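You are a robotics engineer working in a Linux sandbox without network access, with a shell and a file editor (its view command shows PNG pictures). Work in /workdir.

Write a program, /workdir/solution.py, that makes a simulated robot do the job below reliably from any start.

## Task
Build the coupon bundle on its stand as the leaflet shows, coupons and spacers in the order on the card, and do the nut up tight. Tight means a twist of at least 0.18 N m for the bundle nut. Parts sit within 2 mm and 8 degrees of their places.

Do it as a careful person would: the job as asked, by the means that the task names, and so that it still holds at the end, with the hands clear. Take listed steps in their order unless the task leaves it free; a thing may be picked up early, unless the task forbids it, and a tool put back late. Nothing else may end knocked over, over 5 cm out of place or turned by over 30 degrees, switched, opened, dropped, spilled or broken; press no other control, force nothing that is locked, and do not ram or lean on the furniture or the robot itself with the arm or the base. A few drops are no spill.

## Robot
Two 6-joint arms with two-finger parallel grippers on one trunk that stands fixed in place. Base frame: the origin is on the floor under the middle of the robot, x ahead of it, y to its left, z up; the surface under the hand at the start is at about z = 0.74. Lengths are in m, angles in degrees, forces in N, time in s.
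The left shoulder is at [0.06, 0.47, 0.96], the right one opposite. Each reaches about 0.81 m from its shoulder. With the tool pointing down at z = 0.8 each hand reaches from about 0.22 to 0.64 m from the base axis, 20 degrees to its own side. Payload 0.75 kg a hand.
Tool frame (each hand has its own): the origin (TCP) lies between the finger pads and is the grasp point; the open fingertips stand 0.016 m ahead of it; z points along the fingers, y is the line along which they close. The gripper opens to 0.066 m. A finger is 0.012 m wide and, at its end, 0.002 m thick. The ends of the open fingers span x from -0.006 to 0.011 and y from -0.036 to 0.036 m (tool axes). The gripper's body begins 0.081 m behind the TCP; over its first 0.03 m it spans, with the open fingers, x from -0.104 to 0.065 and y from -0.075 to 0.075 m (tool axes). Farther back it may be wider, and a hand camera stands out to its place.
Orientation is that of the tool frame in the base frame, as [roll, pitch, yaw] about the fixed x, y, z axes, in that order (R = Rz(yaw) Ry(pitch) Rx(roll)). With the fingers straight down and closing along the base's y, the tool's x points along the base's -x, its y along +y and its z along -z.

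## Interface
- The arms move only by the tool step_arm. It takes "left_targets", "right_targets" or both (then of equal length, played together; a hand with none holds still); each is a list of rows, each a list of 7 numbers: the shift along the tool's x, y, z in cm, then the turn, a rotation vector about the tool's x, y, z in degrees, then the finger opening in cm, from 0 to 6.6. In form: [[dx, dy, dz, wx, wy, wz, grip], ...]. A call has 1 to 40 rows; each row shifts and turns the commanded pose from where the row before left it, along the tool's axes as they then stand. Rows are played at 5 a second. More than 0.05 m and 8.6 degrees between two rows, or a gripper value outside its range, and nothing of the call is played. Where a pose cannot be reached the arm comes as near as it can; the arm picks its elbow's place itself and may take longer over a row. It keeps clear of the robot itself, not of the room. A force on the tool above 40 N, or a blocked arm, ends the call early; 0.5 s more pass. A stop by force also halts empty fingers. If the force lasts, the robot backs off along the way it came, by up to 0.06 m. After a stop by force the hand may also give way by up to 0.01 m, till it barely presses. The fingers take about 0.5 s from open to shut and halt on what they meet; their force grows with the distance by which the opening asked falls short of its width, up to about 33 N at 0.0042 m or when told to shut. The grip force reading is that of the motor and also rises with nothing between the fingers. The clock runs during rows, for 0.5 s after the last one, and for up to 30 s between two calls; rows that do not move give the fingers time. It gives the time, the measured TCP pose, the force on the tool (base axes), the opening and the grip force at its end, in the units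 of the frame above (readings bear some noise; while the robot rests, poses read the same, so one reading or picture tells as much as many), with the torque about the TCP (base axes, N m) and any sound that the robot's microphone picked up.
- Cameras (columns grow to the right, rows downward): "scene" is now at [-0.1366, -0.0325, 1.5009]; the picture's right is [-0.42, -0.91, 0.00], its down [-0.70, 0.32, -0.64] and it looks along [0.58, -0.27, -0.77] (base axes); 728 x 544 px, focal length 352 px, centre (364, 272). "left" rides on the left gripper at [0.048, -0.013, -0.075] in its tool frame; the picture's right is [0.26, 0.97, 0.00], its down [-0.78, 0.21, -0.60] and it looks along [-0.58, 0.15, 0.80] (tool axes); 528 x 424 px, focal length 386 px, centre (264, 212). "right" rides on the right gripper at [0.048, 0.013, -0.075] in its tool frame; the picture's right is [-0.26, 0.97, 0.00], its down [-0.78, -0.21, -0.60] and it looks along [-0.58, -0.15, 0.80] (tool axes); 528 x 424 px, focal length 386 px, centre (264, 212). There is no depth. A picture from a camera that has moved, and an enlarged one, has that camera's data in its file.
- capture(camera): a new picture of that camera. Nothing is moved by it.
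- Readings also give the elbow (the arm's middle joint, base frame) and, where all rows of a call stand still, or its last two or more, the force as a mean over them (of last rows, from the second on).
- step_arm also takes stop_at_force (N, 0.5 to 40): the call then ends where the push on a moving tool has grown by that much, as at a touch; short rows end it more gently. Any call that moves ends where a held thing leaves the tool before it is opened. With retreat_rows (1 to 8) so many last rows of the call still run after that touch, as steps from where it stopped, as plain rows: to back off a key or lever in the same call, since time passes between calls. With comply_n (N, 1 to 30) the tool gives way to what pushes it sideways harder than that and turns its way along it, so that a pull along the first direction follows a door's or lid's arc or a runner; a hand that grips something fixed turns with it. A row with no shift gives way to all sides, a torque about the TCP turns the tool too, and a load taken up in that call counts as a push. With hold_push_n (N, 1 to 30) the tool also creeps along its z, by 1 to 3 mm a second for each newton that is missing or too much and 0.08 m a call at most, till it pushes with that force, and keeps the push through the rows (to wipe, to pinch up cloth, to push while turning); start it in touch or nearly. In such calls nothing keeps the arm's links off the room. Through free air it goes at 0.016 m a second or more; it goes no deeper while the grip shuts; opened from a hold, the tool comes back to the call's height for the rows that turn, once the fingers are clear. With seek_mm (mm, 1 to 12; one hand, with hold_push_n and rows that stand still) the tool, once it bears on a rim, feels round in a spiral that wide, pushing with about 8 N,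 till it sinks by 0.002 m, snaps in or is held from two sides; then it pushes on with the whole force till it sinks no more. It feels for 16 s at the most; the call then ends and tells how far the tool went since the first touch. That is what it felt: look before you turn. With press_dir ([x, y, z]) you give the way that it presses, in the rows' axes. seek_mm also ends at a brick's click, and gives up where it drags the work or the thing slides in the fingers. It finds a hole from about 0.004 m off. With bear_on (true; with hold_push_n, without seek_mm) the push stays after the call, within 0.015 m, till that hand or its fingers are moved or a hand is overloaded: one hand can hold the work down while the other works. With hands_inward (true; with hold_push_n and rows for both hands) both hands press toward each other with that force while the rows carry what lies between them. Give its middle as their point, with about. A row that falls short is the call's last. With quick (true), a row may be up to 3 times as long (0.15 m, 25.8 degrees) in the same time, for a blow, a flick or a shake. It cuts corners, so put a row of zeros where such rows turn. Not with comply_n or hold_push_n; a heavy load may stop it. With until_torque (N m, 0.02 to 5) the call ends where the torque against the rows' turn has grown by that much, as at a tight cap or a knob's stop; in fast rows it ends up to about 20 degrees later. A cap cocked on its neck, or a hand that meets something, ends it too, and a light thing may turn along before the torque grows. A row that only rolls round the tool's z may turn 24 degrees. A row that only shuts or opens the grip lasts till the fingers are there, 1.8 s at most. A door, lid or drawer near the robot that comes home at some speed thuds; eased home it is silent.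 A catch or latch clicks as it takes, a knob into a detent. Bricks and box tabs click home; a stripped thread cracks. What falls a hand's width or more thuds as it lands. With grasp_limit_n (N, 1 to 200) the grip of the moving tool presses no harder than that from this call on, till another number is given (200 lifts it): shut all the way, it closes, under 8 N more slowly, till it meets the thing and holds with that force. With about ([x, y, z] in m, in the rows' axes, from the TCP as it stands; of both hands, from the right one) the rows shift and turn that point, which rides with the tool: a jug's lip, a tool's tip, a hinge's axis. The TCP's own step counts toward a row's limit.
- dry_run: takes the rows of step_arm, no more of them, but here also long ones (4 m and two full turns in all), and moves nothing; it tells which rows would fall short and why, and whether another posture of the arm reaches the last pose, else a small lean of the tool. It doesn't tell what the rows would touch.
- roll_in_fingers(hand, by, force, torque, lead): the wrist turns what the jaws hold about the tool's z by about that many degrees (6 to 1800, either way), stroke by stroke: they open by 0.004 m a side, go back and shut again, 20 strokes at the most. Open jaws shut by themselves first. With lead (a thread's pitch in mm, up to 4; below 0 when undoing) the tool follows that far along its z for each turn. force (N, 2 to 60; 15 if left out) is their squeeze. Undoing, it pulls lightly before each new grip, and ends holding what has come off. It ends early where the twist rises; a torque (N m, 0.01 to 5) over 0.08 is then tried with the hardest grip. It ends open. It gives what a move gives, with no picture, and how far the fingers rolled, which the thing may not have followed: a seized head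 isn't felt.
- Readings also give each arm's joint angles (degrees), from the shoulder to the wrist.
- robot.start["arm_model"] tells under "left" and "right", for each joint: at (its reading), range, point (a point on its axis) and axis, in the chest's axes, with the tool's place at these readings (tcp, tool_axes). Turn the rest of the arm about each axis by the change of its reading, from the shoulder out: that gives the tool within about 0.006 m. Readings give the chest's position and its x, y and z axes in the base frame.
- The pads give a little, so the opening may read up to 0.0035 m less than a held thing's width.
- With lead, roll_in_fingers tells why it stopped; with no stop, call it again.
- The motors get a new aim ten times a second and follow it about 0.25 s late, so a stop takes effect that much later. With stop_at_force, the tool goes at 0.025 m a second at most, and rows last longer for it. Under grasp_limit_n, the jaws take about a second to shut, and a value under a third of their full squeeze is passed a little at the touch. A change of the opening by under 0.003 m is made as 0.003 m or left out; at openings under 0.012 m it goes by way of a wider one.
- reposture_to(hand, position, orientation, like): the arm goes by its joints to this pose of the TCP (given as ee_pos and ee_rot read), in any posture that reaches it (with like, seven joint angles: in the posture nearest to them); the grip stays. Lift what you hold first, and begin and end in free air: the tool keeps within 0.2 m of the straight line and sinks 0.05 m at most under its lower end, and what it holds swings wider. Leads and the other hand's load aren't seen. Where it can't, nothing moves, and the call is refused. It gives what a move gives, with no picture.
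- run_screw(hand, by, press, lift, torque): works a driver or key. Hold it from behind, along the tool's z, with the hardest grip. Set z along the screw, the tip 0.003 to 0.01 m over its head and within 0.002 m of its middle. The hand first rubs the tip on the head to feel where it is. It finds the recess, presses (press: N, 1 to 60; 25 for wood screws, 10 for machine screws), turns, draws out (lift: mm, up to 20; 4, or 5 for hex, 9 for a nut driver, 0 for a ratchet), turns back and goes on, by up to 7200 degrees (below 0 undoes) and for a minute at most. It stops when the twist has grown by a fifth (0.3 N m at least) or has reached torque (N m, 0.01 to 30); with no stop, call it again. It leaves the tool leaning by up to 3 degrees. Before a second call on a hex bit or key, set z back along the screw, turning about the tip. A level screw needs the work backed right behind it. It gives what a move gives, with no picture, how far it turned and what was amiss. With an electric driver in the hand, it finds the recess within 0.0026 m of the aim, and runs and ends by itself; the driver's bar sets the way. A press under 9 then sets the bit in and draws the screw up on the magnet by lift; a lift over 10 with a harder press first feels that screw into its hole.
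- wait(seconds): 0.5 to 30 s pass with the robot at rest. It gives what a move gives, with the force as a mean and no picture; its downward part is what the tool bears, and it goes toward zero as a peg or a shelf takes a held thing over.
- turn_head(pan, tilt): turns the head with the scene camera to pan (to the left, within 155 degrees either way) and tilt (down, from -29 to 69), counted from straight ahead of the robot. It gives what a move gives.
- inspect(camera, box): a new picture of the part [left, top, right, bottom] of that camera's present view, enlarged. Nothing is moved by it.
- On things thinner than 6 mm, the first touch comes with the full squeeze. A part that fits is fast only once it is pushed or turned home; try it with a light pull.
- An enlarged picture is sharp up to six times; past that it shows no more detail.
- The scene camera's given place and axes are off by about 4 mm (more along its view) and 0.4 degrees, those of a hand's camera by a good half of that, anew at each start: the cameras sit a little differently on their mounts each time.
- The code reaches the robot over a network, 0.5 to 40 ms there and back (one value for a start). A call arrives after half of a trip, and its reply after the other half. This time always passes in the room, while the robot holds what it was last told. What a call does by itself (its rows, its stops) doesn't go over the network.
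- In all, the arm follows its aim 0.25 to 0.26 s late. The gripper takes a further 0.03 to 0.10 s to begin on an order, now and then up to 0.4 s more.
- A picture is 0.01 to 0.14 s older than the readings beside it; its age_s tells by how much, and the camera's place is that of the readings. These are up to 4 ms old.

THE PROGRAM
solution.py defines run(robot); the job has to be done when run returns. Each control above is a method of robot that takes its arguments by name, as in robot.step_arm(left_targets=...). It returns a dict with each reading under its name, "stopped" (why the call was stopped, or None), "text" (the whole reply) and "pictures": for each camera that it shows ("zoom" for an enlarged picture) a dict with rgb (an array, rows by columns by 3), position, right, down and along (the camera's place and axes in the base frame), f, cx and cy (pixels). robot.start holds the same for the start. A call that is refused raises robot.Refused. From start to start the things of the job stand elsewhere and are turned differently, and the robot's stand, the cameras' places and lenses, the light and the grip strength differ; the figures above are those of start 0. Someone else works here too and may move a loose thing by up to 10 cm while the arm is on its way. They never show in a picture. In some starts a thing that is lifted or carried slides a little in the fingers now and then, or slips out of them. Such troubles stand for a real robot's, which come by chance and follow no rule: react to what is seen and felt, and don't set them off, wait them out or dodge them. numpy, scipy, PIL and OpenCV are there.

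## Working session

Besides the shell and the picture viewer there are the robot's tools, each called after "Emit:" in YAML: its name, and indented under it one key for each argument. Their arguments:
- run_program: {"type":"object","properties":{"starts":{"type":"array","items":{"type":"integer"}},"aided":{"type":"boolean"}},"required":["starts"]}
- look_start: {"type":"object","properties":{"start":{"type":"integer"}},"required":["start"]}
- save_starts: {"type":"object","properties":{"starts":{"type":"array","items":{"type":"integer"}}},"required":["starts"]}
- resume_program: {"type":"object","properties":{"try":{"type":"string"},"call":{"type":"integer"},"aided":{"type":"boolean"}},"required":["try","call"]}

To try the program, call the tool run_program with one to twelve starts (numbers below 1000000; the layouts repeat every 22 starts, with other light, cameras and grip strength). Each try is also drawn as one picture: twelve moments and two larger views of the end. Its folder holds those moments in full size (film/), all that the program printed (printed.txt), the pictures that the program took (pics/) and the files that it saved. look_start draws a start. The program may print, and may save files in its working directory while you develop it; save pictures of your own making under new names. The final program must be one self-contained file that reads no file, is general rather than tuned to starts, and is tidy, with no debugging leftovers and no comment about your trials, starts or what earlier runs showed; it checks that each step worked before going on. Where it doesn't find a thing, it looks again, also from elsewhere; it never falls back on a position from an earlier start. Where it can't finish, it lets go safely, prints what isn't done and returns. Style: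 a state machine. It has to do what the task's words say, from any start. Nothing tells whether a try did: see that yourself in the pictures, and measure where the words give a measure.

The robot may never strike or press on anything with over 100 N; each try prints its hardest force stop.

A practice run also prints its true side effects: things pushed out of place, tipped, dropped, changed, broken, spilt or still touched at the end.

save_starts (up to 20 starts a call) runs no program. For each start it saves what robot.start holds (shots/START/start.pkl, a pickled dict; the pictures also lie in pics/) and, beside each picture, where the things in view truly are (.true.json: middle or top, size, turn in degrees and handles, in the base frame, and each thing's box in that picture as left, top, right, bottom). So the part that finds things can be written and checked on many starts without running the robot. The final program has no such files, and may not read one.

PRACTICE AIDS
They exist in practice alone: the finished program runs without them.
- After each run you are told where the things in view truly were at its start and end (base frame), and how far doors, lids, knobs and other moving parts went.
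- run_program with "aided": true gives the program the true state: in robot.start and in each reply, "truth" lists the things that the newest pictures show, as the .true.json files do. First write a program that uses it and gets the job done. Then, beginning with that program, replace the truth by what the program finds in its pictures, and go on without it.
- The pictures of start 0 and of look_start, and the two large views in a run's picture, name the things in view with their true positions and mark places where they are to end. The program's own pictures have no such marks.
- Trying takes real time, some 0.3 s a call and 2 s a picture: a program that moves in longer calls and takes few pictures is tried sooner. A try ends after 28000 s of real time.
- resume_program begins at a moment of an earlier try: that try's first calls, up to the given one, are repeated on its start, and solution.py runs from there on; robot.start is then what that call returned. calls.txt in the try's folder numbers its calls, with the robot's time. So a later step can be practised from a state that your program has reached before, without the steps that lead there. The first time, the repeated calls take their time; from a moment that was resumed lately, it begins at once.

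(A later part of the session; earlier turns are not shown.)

Emit:
run_program:
  starts: [12,13,14,15,16,17,18,19,20,21]
  aided: true

```text
start 12: the program ran to its end; ended at 10 s after 17 calls; force stops 0; side effects: none; picture: runs/016_start12/film.png
truly, at the start (base frame, m): coupon stand middle [0.581, -0.114, 0.798], turned 135.0 degrees; end plate middle [0.5, 0.011, 0.756], turned -5.0 degrees; plastic spacer middle [0.37, -0.436, 0.744], turned 107.0 degrees; copper coupon middle [0.423, 0.06, 0.756], turned -4.0 degrees; brass spacer middle [0.707, -0.173, 0.744], turned 7.0 degrees; bronze coupon middle [0.509, 0.143, 0.756], turned -2.0 degrees; brass spacer middle [0.456, -0.074, 0.744], turned -92.0 degrees; brass coupon middle [0.426, 0.104, 0.756], turned -5.0 degrees; plastic spacer middle [0.331, -0.325, 0.744], turned 127.0 degrees; blued steel coupon middle [0.503, 0.055, 0.756], turned -3.0 degrees; steel spacer middle [0.404, -0.05, 0.744], turned -70.0 degrees; cast iron coupon middle [0.42, 0.017, 0.756], turned -6.0 degrees; steel spacer middle [0.617, -0.195, 0.744], turned 33.0 degrees; aluminium coupon middle [0.506, 0.099, 0.756], turned -4.0 degrees; plastic spacer middle [0.599, -0.373, 0.744], turned -113.0 degrees; end plate middle [0.429, 0.148, 0.756], turned -3.0 degrees
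truly, at the end (base frame, m): coupon stand middle [0.581, -0.114, 0.798], turned 135.0 degrees; end plate middle [0.5, 0.011, 0.756], turned -5.0 degrees; copper coupon middle [0.423, 0.06, 0.756], turned -4.0 degrees; bronze coupon middle [0.509, 0.143, 0.756], turned -2.0 degrees; brass coupon middle [0.426, 0.104, 0.756], turned -5.0 degrees; plastic spacer middle [0.331, -0.325, 0.744], turned 127.0 degrees; blued steel coupon middle [0.503, 0.055, 0.756], turned -3.0 degrees; steel spacer middle [0.404, -0.05, 0.744], turned -70.0 degrees; cast iron coupon middle [0.42, 0.017, 0.756], turned -6.0 degrees; aluminium coupon middle [0.506, 0.099, 0.756], turned -4.0 degrees; plastic spacer middle [0.599, -0.373, 0.744], turned -113.0 degrees; end plate middle [0.429, 0.148, 0.756], turned -3.0 degrees; bundle nut middle [0.541, -0.565, 0.747], turned 135.0 degrees
   0.0 prepare
   0.0 left True [ 46.66 -11.76 -72.17]
   4.3 right True [ 48.05  13.12 -75.41]
   8.4 probe
cpu 1 wall 28 calls 17

start 13: the program ran to its end; ended at 10 s after 17 calls; force stops 0; side effects: none; picture: runs/016_start13/film.png
truly, at the start (base frame, m): coupon stand middle [0.384, -0.024, 0.798], turned -53.0 degrees; end plate middle [0.447, 0.226, 0.756], turned -10.0 degrees; plastic spacer middle [0.535, -0.028, 0.744], turned -73.0 degrees; copper coupon middle [0.375, 0.282, 0.756], turned -9.0 degrees; brass spacer middle [0.469, 0.133, 0.744], turned 83.0 degrees; bronze coupon middle [0.468, 0.357, 0.756], turned -7.0 degrees; brass spacer middle [0.418, -0.207, 0.744], turned 1.0 degrees; brass coupon middle [0.382, 0.326, 0.756], turned -10.0 degrees; blued steel coupon middle [0.454, 0.27, 0.756], turned -8.0 degrees; steel spacer middle [0.625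, 0.086, 0.744], turned -30.0 degrees; cast iron coupon middle [0.368, 0.239, 0.756], turned -11.0 degrees; steel spacer middle [0.469, -0.416, 0.744], turned -178.0 degrees; aluminium coupon middle [0.461, 0.313, 0.756], turned -9.0 degrees; plastic spacer middle [0.373, -0.259, 0.744], turned 133.0 degrees; end plate middle [0.389, 0.369, 0.756], turned -8.0 degrees; bundle nut middle [0.401, -0.378, 0.747], turned -6.0 degrees
truly, at the end (base frame, m): coupon stand middle [0.384, -0.024, 0.798], turned -53.0 degrees; end plate middle [0.447, 0.226, 0.756], turned -10.0 degrees; plastic spacer middle [0.535, -0.028, 0.744], turned -73.0 degrees; copper coupon middle [0.375, 0.282, 0.756], turned -9.0 degrees; brass spacer middle [0.469, 0.133, 0.744], turned 83.0 degrees; bronze coupon middle [0.468, 0.357, 0.756], turned -7.0 degrees; brass spacer middle [0.418, -0.207, 0.744], turned 1.0 degrees; brass coupon middle [0.382, 0.326, 0.756], turned -10.0 degrees; plastic spacer middle [0.561, 0.065, 0.744], turned -80.0 degrees; blued steel coupon middle [0.454, 0.27, 0.756], turned -8.0 degrees; steel spacer middle [0.625, 0.086, 0.744], turned -30.0 degrees; cast iron coupon middle [0.368, 0.239, 0.756], turned -11.0 degrees; steel spacer middle [0.469, -0.416, 0.744], turned -178.0 degrees; aluminium coupon middle [0.461, 0.313, 0.756], turned -9.0 degrees; plastic spacer middle [0.373, -0.259, 0.744], turned 133.0 degrees; end plate middle [0.389, 0.369, 0.756], turned -8.0 degrees
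   0.0 prepare
   0.0 left True [ 46.38 -12.48 -75.69]
   4.0 right True [ 46.13  13.06 -73.45]
   8.3 probe
cpu 1 wall 21 calls 17

start 14: the program ran to its end; ended at 10 s after 17 calls; force stops 0; side effects: none; picture: runs/016_start14/film.png
truly, at the start (base frame, m): coupon stand middle [0.536, 0.01, 0.798], turned 99.0 degrees; end plate middle [0.447, 0.083, 0.756], turned 1.0 degrees; plastic spacer middle [0.508, -0.134, 0.75], turned 143.0 degrees; copper coupon middle [0.366, 0.124, 0.756], turned 2.0 degrees; brass spacer middle [0.624, -0.188, 0.744], turned -169.0 degrees; bronze coupon middle [0.443, 0.215, 0.756], turned 4.0 degrees; brass spacer middle [0.488, -0.193, 0.75], turned -23.0 degrees; brass coupon middle [0.364, 0.168, 0.756], turned 1.0 degrees; plastic spacer middle [0.589, -0.25, 0.744], turned 68.0 degrees; blued steel coupon middle [0.446, 0.127, 0.756], turned 3.0 degrees; steel spacer middle [0.599, 0.11, 0.744], turned 4.0 degrees; cast iron coupon middle [0.368, 0.08, 0.756], turned 0.0 degrees; steel spacer middle [0.473, -0.047, 0.744], turned 123.0 degrees; aluminium coupon middle [0.444, 0.171, 0.756], turned 2.0 degrees; plastic spacer middle [0.661, 0.081, 0.744], turned -17.0 degrees; end plate middle [0.363, 0.212, 0.756], turned 3.0 degrees
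truly, at the end (base frame, m): coupon stand middle [0.536, 0.01, 0.798], turned 99.0 degrees; end plate middle [0.447, 0.083, 0.756], turned 1.0 degrees; copper coupon middle [0.366, 0.124, 0.756], turned 2.0 degrees; bronze coupon middle [0.443, 0.215, 0.756], turned 4.0 degrees; brass coupon middle [0.364, 0.168, 0.756], turned 1.0 degrees; blued steel coupon middle [0.446, 0.127, 0.756], turned 3.0 degrees; steel spacer middle [0.599, 0.11, 0.744], turned 4.0 degrees; cast iron coupon middle [0.368, 0.08, 0.756], turned 0.0 degrees; steel spacer middle [0.473, -0.047, 0.744], turned 123.0 degrees; aluminium coupon middle [0.444, 0.171, 0.756], turned 2.0 degrees; plastic spacer middle [0.661, 0.081, 0.744], turned -17.0 degrees; end plate middle [0.363, 0.212, 0.756], turned 3.0 degrees; bundle nut middle [0.322, -0.155, 0.747], turned -14.0 degrees
   0.0 prepare
   0.0 left True [ 49.94 -14.42 -74.82]
   4.3 right True [ 47.77  12.12 -73.64]
   8.5 probe
cpu 1 wall 22 calls 17

start 15: the program ran to its end; ended at 9 s after 17 calls; force stops 0; side effects: none; picture: runs/016_start15/film.png
truly, at the start (base frame, m): coupon stand middle [0.543, 0.05, 0.798], turned -43.0 degrees; end plate middle [0.412, 0.216, 0.756], turned -30.0 degrees; plastic spacer middle [0.356, 0.001, 0.744], turned -152.0 degrees; copper coupon middle [0.364, 0.294, 0.756], turned -29.0 degrees; brass spacer middle [0.57, -0.168, 0.75], turned -77.0 degrees; bronze coupon middle [0.476, 0.332, 0.756], turned -27.0 degrees; brass coupon middle [0.385, 0.332, 0.756], turned -30.0 degrees; blued steel coupon middle [0.434, 0.255, 0.756], turned -28.0 degrees; steel spacer middle [0.625, -0.173, 0.744], turned 87.0 degrees; cast iron coupon middle [0.342, 0.255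, 0.756], turned -31.0 degrees; steel spacer middle [0.546, -0.283, 0.744], turned 94.0 degrees; aluminium coupon middle [0.455, 0.293, 0.756], turned -29.0 degrees; plastic spacer middle [0.305, -0.155, 0.744], turned -174.0 degrees; end plate middle [0.406, 0.371, 0.756], turned -28.0 degrees; bundle nut middle [0.318, -0.337, 0.747], turned 160.0 degrees; ribbed board middle [0.409, 0.294, 0.747], turned -119.0 degrees
truly, at the end (base frame, m): coupon stand middle [0.543, 0.05, 0.798], turned -43.0 degrees; end plate middle [0.412, 0.216, 0.756], turned -30.0 degrees; copper coupon middle [0.364, 0.294, 0.756], turned -29.0 degrees; bronze coupon middle [0.476, 0.332, 0.756], turned -27.0 degrees; brass spacer middle [0.486, 0.146, 0.744], turned 123.0 degrees; brass coupon middle [0.385, 0.332, 0.756], turned -30.0 degrees; plastic spacer middle [0.524, 0.128, 0.744], turned 36.0 degrees; blued steel coupon middle [0.434, 0.255, 0.756], turned -28.0 degrees; cast iron coupon middle [0.342, 0.255, 0.756], turned -31.0 degrees; aluminium coupon middle [0.455, 0.293, 0.756], turned -29.0 degrees; end plate middle [0.406, 0.371, 0.756], turned -28.0 degrees; bundle nut middle [0.318, -0.337, 0.747], turned 160.0 degrees; ribbed board middle [0.409, 0.294, 0.747], turned -119.0 degrees
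   0.0 prepare
   0.0 left True [ 49.86 -14.12 -75.44]
   3.4 right True [ 49.58  15.27 -76.84]
   7.9 probe
cpu 1 wall 21 calls 17

start 16: the program ran to its end; ended at 10 s after 17 calls; force stops 0; side effects: none; picture: runs/016_start16/film.png
truly, at the start (base frame, m): coupon stand middle [0.395, -0.091, 0.798], turned -92.0 degrees; end plate middle [0.545, 0.097, 0.756], turned 6.0 degrees; plastic spacer middle [0.621, -0.306, 0.744], turned 40.0 degrees; copper coupon middle [0.46, 0.131, 0.756], turned 7.0 degrees; brass spacer middle [0.561, -0.102, 0.744], turned -161.0 degrees; bronze coupon middle [0.528, 0.228, 0.756], turned 9.0 degrees; brass spacer middle [0.49, -0.248, 0.75], turned -38.0 degrees; brass coupon middle [0.455, 0.174, 0.756], turned 6.0 degrees; plastic spacer middle [0.355, -0.343, 0.744], turned 125.0 degrees; blued steel coupon middle [0.54, 0.141, 0.756], turned 8.0 degrees; steel spacer middle [0.535, -0.05, 0.744], turned 73.0 degrees; cast iron coupon middle [0.466, 0.087, 0.756], turned 5.0 degrees; steel spacer middle [0.478, -0.123, 0.744], turned -177.0 degrees; aluminium coupon middle [0.534, 0.185, 0.756], turned 7.0 degrees; plastic spacer middle [0.644, -0.085, 0.744], turned -179.0 degrees; end plate middle [0.449, 0.218, 0.756], turned 8.0 degrees
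truly, at the end (base frame, m): coupon stand middle [0.395, -0.091, 0.798], turned -92.0 degrees; end plate middle [0.545, 0.097, 0.756], turned 6.0 degrees; copper coupon middle [0.46, 0.131, 0.756], turned 7.0 degrees; brass spacer middle [0.561, -0.102, 0.744], turned -161.0 degrees; bronze coupon middle [0.528, 0.228, 0.756], turned 9.0 degrees; brass coupon middle [0.455, 0.174, 0.756], turned 6.0 degrees; plastic spacer middle [0.355, -0.343, 0.744], turned 125.0 degrees; blued steel coupon middle [0.54, 0.141, 0.756], turned 8.0 degrees; steel spacer middle [0.535, -0.05, 0.744], turned 73.0 degrees; cast iron coupon middle [0.466, 0.087, 0.756], turned 5.0 degrees; steel spacer middle [0.478, -0.123, 0.744], turned -177.0 degrees; aluminium coupon middle [0.534, 0.185, 0.756], turned 7.0 degrees; plastic spacer middle [0.644, -0.085, 0.744], turned -179.0 degrees; end plate middle [0.449, 0.218, 0.756], turned 8.0 degrees; bundle nut middle [0.477, -0.488, 0.747], turned -29.0 degrees
   0.0 prepare
   0.0 left True [ 48.08 -12.05 -73.73]
   4.2 right True [ 51.64  14.08 -77.38]
   8.3 probe
cpu 1 wall 28 calls 17

start 17: the program ran to its end; ended at 9 s after 17 calls; force stops 0; side effects: none; picture: runs/016_start17/film.png
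truly, at the start (base frame, m): coupon stand middle [0.585, -0.042, 0.798], turned -140.0 degrees; end plate middle [0.545, 0.157, 0.756], turned -17.0 degrees; plastic spacer middle [0.341, 0.007, 0.744], turned 150.0 degrees; copper coupon middle [0.48, 0.222, 0.756], turned -16.0 degrees; brass spacer middle [0.629, 0.067, 0.744], turned -21.0 degrees; bronze coupon middle [0.581, 0.284, 0.756], turned -14.0 degrees; brass spacer middle [0.593, -0.305, 0.744], turned -151.0 degrees; brass coupon middle [0.492, 0.264, 0.756], turned -17.0 degrees; plastic spacer middle [0.429, -0.065, 0.744], turned -166.0 degrees; blued steel coupon middle [0.557, 0.2, 0.756], turned -15.0 degrees; steel spacer middle [0.513, -0.326, 0.744], turned -155.0 degrees; cast iron coupon middle [0.468, 0.179, 0.756], turned -18.0 degrees; steel spacer middle [0.599, -0.126, 0.744], turned 143.0 degrees; aluminium coupon middle [0.569, 0.242, 0.756], turned -16.0 degrees; plastic spacer middle [0.47, -0.036, 0.744], turned -7.0 degrees; end plate middle [0.504, 0.306, 0.756], turned -15.0 degrees
truly, at the end (base frame, m): coupon stand middle [0.585, -0.042, 0.798], turned -140.0 degrees; end plate middle [0.545, 0.157, 0.756], turned -17.0 degrees; plastic spacer middle [0.341, 0.007, 0.744], turned 150.0 degrees; copper coupon middle [0.48, 0.222, 0.756], turned -16.0 degrees; brass spacer middle [0.629, 0.067, 0.744], turned -21.0 degrees; bronze coupon middle [0.581, 0.284, 0.756], turned -14.0 degrees; brass coupon middle [0.492, 0.264, 0.756], turned -17.0 degrees; blued steel coupon middle [0.557, 0.2, 0.756], turned -15.0 degrees; cast iron coupon middle [0.468, 0.179, 0.756], turned -18.0 degrees; steel spacer middle [0.599, -0.126, 0.744], turned 143.0 degrees; aluminium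 coupon middle [0.569, 0.242, 0.756], turned -16.0 degrees; plastic spacer middle [0.47, -0.036, 0.744], turned -7.0 degrees; end plate middle [0.504, 0.306, 0.756], turned -15.0 degrees; bundle nut middle [0.645, -0.247, 0.747], turned 31.0 degrees
   0.0 prepare
   0.0 left True [ 41.46 -12.24 -70.59]
   4.0 right True [ 46.29  12.68 -72.04]
   8.2 probe
cpu 1 wall 17 calls 17

start 18: the program ran to its end; ended at 10 s after 17 calls; force stops 0; side effects: none; picture: runs/016_start18/film.png
truly, at the start (base frame, m): coupon stand middle [0.553, -0.196, 0.798], turned -47.0 degrees; end plate middle [0.51, -0.034, 0.756], turned -4.0 degrees; plastic spacer middle [0.688, -0.274, 0.744], turned 131.0 degrees; copper coupon middle [0.433, 0.015, 0.756], turned -3.0 degrees; brass spacer middle [0.422, -0.313, 0.744], turned 137.0 degrees; bronze coupon middle [0.518, 0.098, 0.756], turned -1.0 degrees; brass spacer middle [0.65, -0.251, 0.744], turned -134.0 degrees; brass coupon middle [0.436, 0.059, 0.756], turned -4.0 degrees; plastic spacer middle [0.511, -0.429, 0.75], turned -124.0 degrees; blued steel coupon middle [0.513, 0.01, 0.756], turned -2.0 degrees; cast iron coupon middle [0.43, -0.029, 0.756], turned -5.0 degrees; steel spacer middle [0.368, -0.356, 0.744], turned -106.0 degrees; aluminium coupon middle [0.516, 0.054, 0.756], turned -3.0 degrees; plastic spacer middle [0.518, -0.116, 0.744], turned -35.0 degrees; end plate middle [0.438, 0.103, 0.756], turned -2.0 degrees; bundle nut middle [0.382, -0.181, 0.747], turned 130.0 degrees
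truly, at the end (base frame, m): coupon stand middle [0.553, -0.196, 0.798], turned -47.0 degrees; end plate middle [0.51, -0.034, 0.756], turned -4.0 degrees; copper coupon middle [0.433, 0.015, 0.756], turned -3.0 degrees; brass spacer middle [0.422, -0.313, 0.744], turned 137.0 degrees; bronze coupon middle [0.518, 0.098, 0.756], turned -1.0 degrees; brass coupon middle [0.436, 0.059, 0.756], turned -4.0 degrees; plastic spacer middle [0.511, -0.429, 0.75], turned -124.0 degrees; blued steel coupon middle [0.513, 0.01, 0.756], turned -2.0 degrees; steel spacer middle [0.284, -0.403, 0.744], turned -69.0 degrees; cast iron coupon middle [0.43, -0.029, 0.756], turned -5.0 degrees; steel spacer middle [0.368, -0.356, 0.744], turned -106.0 degrees; aluminium coupon middle [0.516, 0.054, 0.756], turned -3.0 degrees; plastic spacer middle [0.518, -0.116, 0.744], turned -35.0 degrees; end plate middle [0.438, 0.103, 0.756], turned -2.0 degrees; bundle nut middle [0.382, -0.181, 0.747], turned 130.0 degrees
   0.0 prepare
   0.0 left True [ 47.54 -12.14 -73.52]
   4.6 right True [ 47.01  11.75 -72.26]
   8.2 probe
cpu 1 wall 26 calls 17

start 19: the program ran to its end; ended at 10 s after 17 calls; force stops 0; side effects: none; picture: runs/016_start19/film.png
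truly, at the start (base frame, m): coupon stand middle [0.578, 0.021, 0.798], turned -73.0 degrees; end plate middle [0.6, 0.147, 0.756], turned 9.0 degrees; plastic spacer middle [0.489, -0.273, 0.75], turned 131.0 degrees; copper coupon middle [0.513, 0.176, 0.756], turned 10.0 degrees; brass spacer middle [0.587, -0.234, 0.744], turned -131.0 degrees; bronze coupon middle [0.577, 0.277, 0.756], turned 12.0 degrees; brass coupon middle [0.506, 0.219, 0.756], turned 9.0 degrees; plastic spacer middle [0.439, -0.044, 0.744], turned 1.0 degrees; blued steel coupon middle [0.592, 0.19, 0.756], turned 11.0 degrees; steel spacer middle [0.666, -0.119, 0.744], turned -158.0 degrees; cast iron coupon middle [0.521, 0.133, 0.756], turned 8.0 degrees; steel spacer middle [0.552, -0.056, 0.744], turned 120.0 degrees; aluminium coupon middle [0.584, 0.233, 0.756], turned 10.0 degrees; plastic spacer middle [0.359, -0.202, 0.744], turned -109.0 degrees; end plate middle [0.498, 0.262, 0.756], turned 11.0 degrees; bundle nut middle [0.505, 0.008, 0.747], turned 94.0 degrees
truly, at the end (base frame, m): coupon stand middle [0.578, 0.021, 0.798], turned -73.0 degrees; end plate middle [0.6, 0.147, 0.756], turned 9.0 degrees; copper coupon middle [0.513, 0.176, 0.756], turned 10.0 degrees; bronze coupon middle [0.577, 0.277, 0.756], turned 12.0 degrees; brass coupon middle [0.506, 0.219, 0.756], turned 9.0 degrees; blued steel coupon middle [0.592, 0.19, 0.756], turned 11.0 degrees; steel spacer middle [0.666, -0.119, 0.744], turned -158.0 degrees; cast iron coupon middle [0.521, 0.133, 0.756], turned 8.0 degrees; steel spacer middle [0.552, -0.056, 0.744], turned 120.0 degrees; aluminium coupon middle [0.584, 0.233, 0.756], turned 10.0 degrees; end plate middle [0.498, 0.262,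 0.756], turned 11.0 degrees; bundle nut middle [0.505, 0.008, 0.747], turned 94.0 degrees
   0.0 prepare
   0.0 left True [ 48.53 -14.22 -76.83]
   4.0 right True [ 45.11  13.28 -74.74]
   8.3 probe
cpu 1 wall 17 calls 17

start 20: the program ran to its end; ended at 10 s after 17 calls; force stops 0; side effects: none; picture: runs/016_start20/film.png
truly, at the start (base frame, m): coupon stand middle [0.448, -0.173, 0.798], turned -163.0 degrees; end plate middle [0.484, -0.03, 0.756], turned -15.0 degrees; copper coupon middle [0.417, 0.032, 0.756], turned -14.0 degrees; brass spacer middle [0.611, -0.327, 0.744], turned 6.0 degrees; bronze coupon middle [0.516, 0.098, 0.756], turned -12.0 degrees; brass spacer middle [0.524, -0.192, 0.744], turned 99.0 degrees; brass coupon middle [0.428, 0.075, 0.756], turned -15.0 degrees; plastic spacer middle [0.41, -0.352, 0.744], turned 161.0 degrees; blued steel coupon middle [0.495, 0.013, 0.756], turned -13.0 degrees; steel spacer middle [0.613, -0.111, 0.744], turned 55.0 degrees; cast iron coupon middle [0.407, -0.011, 0.756], turned -16.0 degrees; steel spacer middle [0.651, -0.258, 0.744], turned -29.0 degrees; aluminium coupon middle [0.505, 0.056, 0.756], turned -14.0 degrees; plastic spacer middle [0.651, -0.406, 0.744], turned 79.0 degrees; end plate middle [0.438, 0.117, 0.756], turned -13.0 degrees; bundle nut middle [0.611, -0.632, 0.747], turned 42.0 degrees
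truly, at the end (base frame, m): coupon stand middle [0.448, -0.173, 0.798], turned -163.0 degrees; end plate middle [0.484, -0.03, 0.756], turned -15.0 degrees; plastic spacer middle [0.584, -0.513, 0.744], turned 16.0 degrees; copper coupon middle [0.417, 0.032, 0.756], turned -14.0 degrees; bronze coupon middle [0.516, 0.098, 0.756], turned -12.0 degrees; brass coupon middle [0.428, 0.075, 0.756], turned -15.0 degrees; blued steel coupon middle [0.495, 0.013, 0.756], turned -13.0 degrees; steel spacer middle [0.613, -0.111, 0.744], turned 55.0 degrees; cast iron coupon middle [0.407, -0.011, 0.756], turned -16.0 degrees; aluminium coupon middle [0.505, 0.056, 0.756], turned -14.0 degrees; plastic spacer middle [0.651, -0.406, 0.744], turned 79.0 degrees; end plate middle [0.438, 0.117, 0.756], turned -13.0 degrees; bundle nut middle [0.611, -0.632, 0.747], turned 42.0 degrees; spacer board middle [0.51, -0.4, 0.743], turned -90.0 degrees
   0.0 prepare
   0.0 left True [ 49.05 -13.85 -74.78]
   4.6 right True [ 45.65  12.67 -73.42]
   8.3 probe
cpu 1 wall 20 calls 17

start 21: the program ran to its end; ended at 10 s after 17 calls; force stops 0; side effects: none; picture: runs/016_start21/film.png
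truly, at the start (base frame, m): coupon stand middle [0.48, 0.004, 0.798], turned 96.0 degrees; end plate middle [0.474, 0.099, 0.756], turned -10.0 degrees; plastic spacer middle [0.336, -0.08, 0.744], turned -95.0 degrees; copper coupon middle [0.402, 0.155, 0.756], turned -9.0 degrees; brass spacer middle [0.374, -0.041, 0.744], turned -171.0 degrees; bronze coupon middle [0.495, 0.229, 0.756], turned -7.0 degrees; brass spacer middle [0.324, -0.176, 0.744], turned -48.0 degrees; brass coupon middle [0.409, 0.198, 0.756], turned -10.0 degrees; plastic spacer middle [0.585, -0.242, 0.75], turned -113.0 degrees; blued steel coupon middle [0.481, 0.142, 0.756], turned -8.0 degrees; cast iron coupon middle [0.395, 0.112, 0.756], turned -11.0 degrees; steel spacer middle [0.323, 0.006, 0.744], turned 4.0 degrees; aluminium coupon middle [0.488, 0.186, 0.756], turned -9.0 degrees; plastic spacer middle [0.583, -0.071, 0.744], turned -146.0 degrees; end plate middle [0.416, 0.242, 0.756], turned -8.0 degrees; bundle nut middle [0.593, 0.02, 0.747], turned 24.0 degrees
truly, at the end (base frame, m): coupon stand middle [0.48, 0.004, 0.798], turned 96.0 degrees; end plate middle [0.474, 0.099, 0.756], turned -10.0 degrees; copper coupon middle [0.402, 0.155, 0.756], turned -9.0 degrees; bronze coupon middle [0.495, 0.229, 0.756], turned -7.0 degrees; brass coupon middle [0.409, 0.198, 0.756], turned -10.0 degrees; blued steel coupon middle [0.481, 0.142, 0.756], turned -8.0 degrees; cast iron coupon middle [0.395, 0.112, 0.756], turned -11.0 degrees; aluminium coupon middle [0.488, 0.186, 0.756], turned -9.0 degrees; plastic spacer middle [0.583, -0.071, 0.744], turned -146.0 degrees; end plate middle [0.416, 0.242, 0.756], turned -8.0 degrees; bundle nut middle [0.593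, 0.02, 0.747], turned 24.0 degrees
   0.0 prepare
   0.0 left True [ 44.99 -11.32 -71.79]
   4.0 right True [ 45.44  15.14 -72.56]
   8.3 probe
cpu 1 wall 27 calls 17
```

```bash
cd /workdir && wc -l src/* tools/* && cat src/a_base.py src/b_shapes.py
```

```text
    69 src/a_base.py
   172 src/b_shapes.py
   187 src/c_vision.py
    55 src/e_chain.py
   229 src/f_arm.py
   140 src/g_plan.py
   228 src/h_job.py
    24 tools/aided.py
     4 tools/build.py
    57 tools/cal_finger.py
    33 tools/cal_parts.py
    24 tools/cal_scale.py
    40 tools/cal_stand.py
    29 tools/camerr.py
    29 tools/dev.py
    27 tools/e1.py
    29 tools/e2.py
    27 tools/e3.py
    30 tools/e4.py
    30 tools/e5.py
    33 tools/e6.py
    16 tools/e7.py
    40 tools/e8.py
    34 tools/e9.py
    79 tools/fit0.py
    21 tools/layouts.py
    92 tools/lib0.py
     7 tools/m.py
    18 tools/mont.py
     7 tools/p_survey.py
    19 tools/plot.py
    16 tools/rec.py
    17 tools/record.py
    34 tools/replay.py
    23 tools/t_err.py
    15 tools/t_map.py
    13 tools/t_plan.py
    16 tools/t_ramp.py
    29 tools/t_stand.py
    19 tools/t_track.py
     8 tools/t_v.py
    12 tools/tab.py
    16 tools/truth.py
  2047 total
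"""Builds the coupon bundle on its stand in the order on the card and tightens the nut."""

import copy
import functools
import itertools

import cv2
import numpy as np
from numpy.linalg import inv, norm
from scipy.optimize import least_squares, linear_sum_assignment
from scipy.spatial import ConvexHull
from scipy.spatial.transform import Rotation

MM = 0.001
TABLE = 0.74
UP = np.array([0.0, 0.0, 1.0])


# ---------------------------------------------------------------- poses (4 x 4 matrices)

def pose(rotation=np.eye(3), place=(0, 0, 0)):
    result = np.eye(4)
    result[:3, :3], result[:3, 3] = rotation, place
    return result


def shift(*place):
    return pose(place=np.ravel(place))


def turn(axis, degrees):
    return pose(Rotation.from_euler(axis, degrees, degrees=True).as_matrix())


def upright(x, y, z, yaw=0.0):
    return shift(x, y, z) @ turn('z', yaw)


def apply(frame, points):
    return np.asarray(points) @ frame[:3, :3].T + frame[:3, 3]


def yaw_of(frame):
    return np.degrees(np.arctan2(frame[1, 0], frame[0, 0]))


def tilt_of(frame):
    return np.degrees(np.arccos(np.clip(frame[2, 2], -1, 1)))


def wrap(degrees, period=360):
    return (degrees + period / 2) % period - period / 2


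def difference(goal, start):
    """The shift and the rotation vector that lead from one pose to the other, in outer axes."""
    rotation = Rotation.from_matrix(goal[:3, :3] @ start[:3, :3].T)
    return np.r_[goal[:3, 3] - start[:3, 3], rotation.as_rotvec()]


def moved(start, step):
    """The reverse of difference."""
    return pose(Rotation.from_rotvec(step[3:]).as_matrix() @ start[:3, :3], start[:3, 3] + step[:3])


def apart(first, second):
    """The level distance between two poses."""
    return norm(first[:2, 3] - second[:2, 3])


# ---------------------------------------------------------------- shapes (given in mm)

def circle(radius, z, x=0.0, y=0.0, count=32):
    angles = np.arange(count) * 2 * np.pi / count
    return np.c_[x + radius * np.cos(angles), y + radius * np.sin(angles), np.full(count, z)] * MM


def rectangle(length, width, z, rounding=0.0):
    angles = np.linspace(0, np.pi / 2, 6 if rounding else 1)
    quarter = np.c_[np.cos(angles), np.sin(angles)] * rounding + [length / 2 - rounding, width / 2 - rounding]
    half = np.vstack([quarter, quarter[::-1] * [-1, 1]])
    return np.c_[np.vstack([half, -half]), np.full(2 * len(half), z)] * MM


def along(corners, eye, spacing):
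    """Points on a loop, spaced as the eye sees it and closer in bends, and its direction at each."""
    sides = np.roll(corners, -1, axis=0) - corners
    rays = (corners - eye) / norm(corners - eye, axis=1)[:, None]
    shares = norm(np.cross(sides, rays), axis=1) / spacing + 0.7
    ends = np.cumsum(shares)
    at = np.arange(0.5, ends[-1])
    side = np.searchsorted(ends, at)
    points = corners[side] + sides[side] * (1 - (ends[side] - at) / shares[side])[:, None]
    return points, sides[side] / norm(sides[side], axis=1)[:, None]


class Solid:
    """The convex body round some loops of corners, perhaps with a bore along its z axis."""

    def __init__(self, *loops, bore=0.0):
        self.corners = np.vstack(loops)
        self.hull = ConvexHull(self.corners)
        self.faces = np.unique(self.hull.equations.round(7), axis=0)
        self.bore = bore * MM

    def hides(self, points, eye, margin):
        rays = eye - points
        rate = rays @ self.faces[:, :3].T + 1e-12
        crossing = (margin - points @ self.faces[:, :3].T - self.faces[:, 3]) / rate
        enter = np.where(rate < 0, crossing, 0).max(1).clip(0, None)
        leave = np.where(rate > 0, crossing, 1).min(1).clip(None, 1)
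        widest = np.maximum(*(norm((points + at[:, None] * rays)[:, :2], axis=1) for at in (enter, leave)))
        return (enter < leave) & (widest > self.bore - margin)

    def distance(self, points):
        return (points @ self.faces[:, :3].T + self.faces[:, 3]).max(1)

    def skeleton(self):
        """Points spread along the body's edges."""
        ends = self.corners[self.hull.simplices]
        sides = zip(ends.reshape(-1, 3), np.roll(ends, 1, axis=1).reshape(-1, 3))
        points = np.vstack([np.linspace(a, b, int(norm(b - a) / (4 * MM)) + 2) for a, b in sides])
        return points[np.unique(np.round(points / (2.5 * MM)), axis=0, return_index=True)[1]]

    def silhouette(self, eye):
        rays = self.corners - eye
        flat = rays @ np.linalg.svd(rays.mean(0)[None])[2].T
        return self.corners[cv2.convexHull((1000 * flat[:, 1:] / flat[:, :1]).astype(np.float32), returnPoints=False)[:, 0]]


class Shape:
    """Solids, with the upper rims and hole rims that show as edges inside their silhouettes."""

    def __init__(self, solids, spacing, rims=(), holes=()):
        self.solids, self.spacing, self.rims, self.holes = solids, spacing * MM, list(rims), list(holes)
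        self.corners = np.vstack([solid.corners for solid in solids])
        self.height = self.corners[:, 2].max()
        self.radius = norm(self.corners[:, :2], axis=1).max()

    def skeleton(self):
        return np.vstack([solid.skeleton() for solid in self.solids])

    def hides(self, points, eye, margin):
        return np.any([solid.hides(points, eye, margin) for solid in self.solids], axis=0)

    def distance(self, points):
        return np.min([solid.distance(points) for solid in self.solids], axis=0)

    def edges(self, eye):
        """Points on the edges that the eye sees, and the edges' directions."""
        lines = [along(loop, eye, self.spacing) for loop in [s.silhouette(eye) for s in self.solids] + self.holes]
        for loop in self.rims:
            points, directions = along(loop, eye, self.spacing)
            near = (np.cross(directions, UP) * (eye - points)).sum(1) > 0.2 * norm(eye - points, axis=1)
            lines.append((points[near], directions[near]))
        points, directions = (np.vstack(column) for column in zip(*lines))
        seen = ~self.hides(points, eye, -0.1 * MM)
        return points[seen], directions[seen]



def box(x, y, z):
    return Solid(np.array(list(itertools.product(x, y, z))) * MM)


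def plate(length, width, height, rounding):
    top = rectangle(length, width, height, rounding)
    body = Solid(rectangle(length, width, 0, rounding), top, bore=4.4)
    return Shape([body], 1.0, [top], [circle(4.4, height), circle(3.7, height - 0.7)])


def ring(radius, height, chamfer, *mouth):
    """A chamfered ring. mouth gives the radius and depth of each circle at the top of its hole."""
    rims = [circle(radius, height - chamfer), circle(radius - chamfer, height)]
    body = Solid(circle(radius - chamfer, 0), circle(radius, chamfer), *rims, bore=mouth[0][0])
    return Shape([body], radius / 16, rims, [circle(size, height - depth) for size, depth in mouth])


def fingers(opening, corners):
    return [Solid((np.array(corners) * MM + [0, opening / 2, 0]) * [1, side, 1]) for side in (1, -1)]


TIP = [(8.4, -0.08, 16), (8.4, 1.6, 16), (-1.5, -0.08, 16), (-1.5, 1.6, 16)]


def fingertips(opening):
    """The ends of the fingers, as exactly as the hand camera shows them."""
    return Shape(fingers(opening, TIP + [(14.55, 15.47, -15), (-12.65, 3.02, -15), (13.5, 4, -15), (-7, 9.5, -15)]), 0.5)


@functools.lru_cache(None)
def gripper(millimetres):
    """The room that the gripper and its camera take up at an opening."""
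    middle = [(21, 3, -40), (21, 27, -40), (-22, 3, -40), (-22, 20, -40)]
    root = [(35, -5, -81), (35, 40, -81), (-25, -5, -81), (-25, 40, -81)]
    body = [box((-104, 65), (-75, 75), (-125, -81)), box((30, 72), (-36, 36), (-100, -70)), box((-60, 60), (-45, 45), (-230, -125))]
    return Shape(fingers(millimetres * MM, TIP + middle) + fingers(millimetres * MM, middle + root) + body, 2.0)


def bare_stand():
    """The origin lies under the middle of the foot, and y points to the two guide rods."""
    rim = rectangle(84, 56, 15.4)
    foot = Solid(rectangle(84, 56, 0), rim, rectangle(82.8, 54.8, 16))
    sleeve = Solid(circle(3.5, 16), circle(3.5, 99.2))
    thread = Solid(circle(3, 98), circle(3, 113.3), circle(2, 115))
    rods = [Solid(circle(2.5, 16, x, 15.7), circle(2.5, 99.2, x, 15.7), circle(0.7, 101.1, x, 15.7)) for x in (-20, 20)]
    return Shape([foot, sleeve, thread] + rods, 2.0, [rim], [circle(2, 115)])


STAND, FOOT = bare_stand(), 16 * MM
COUPON = plate(50.8, 25.4, 3, 1.4)
END_PLATE = plate(58, 25.4, 4, 4.5)
SPACER = ring(7.5, 8, 0.6, (4.4, 0), (3.7, 0.7))
NUT = ring(13, 14, 1.0, (3.2, 0))
BOARD = Shape([box((-90, 90), (-50, 50), (0, 6))], 4.0)
RACK = Shape([box((-92, 92), (-76, 76), (0, 6))], 4.0)
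PLINTH = Shape([box((-100, 178), (-600, 600), (0, 96))], 4.0)


@functools.lru_cache(None)
def loaded_stand(parts):
    """The stand with these shapes stacked on it."""
    solids, rims, height = list(STAND.solids), list(STAND.rims), FOOT
    for part in parts:
        solids += [Solid(solid.corners + height * UP) for solid in part.solids]
        rims += [rim + height * UP for rim in part.rims]
        height += part.height
    return Shape(solids, 1.5, rims, STAND.holes)


def clearance(shape, frame, obstacles):
    """The least distance, up to 5 cm, from a shape to some (shape, pose) pairs."""
    least = 0.05
    for other, place in obstacles:
        for first, second, between in ((shape, other, inv(frame) @ place), (other, shape, inv(place) @ frame)):
            points = apply(between, second.skeleton)
            points = points[((points > first.corners.min(0) - least) & (points < first.corners.max(0) + least)).all(1)]
            if len(points):
                least = min(least, first.distance(points).min())
    return least
```

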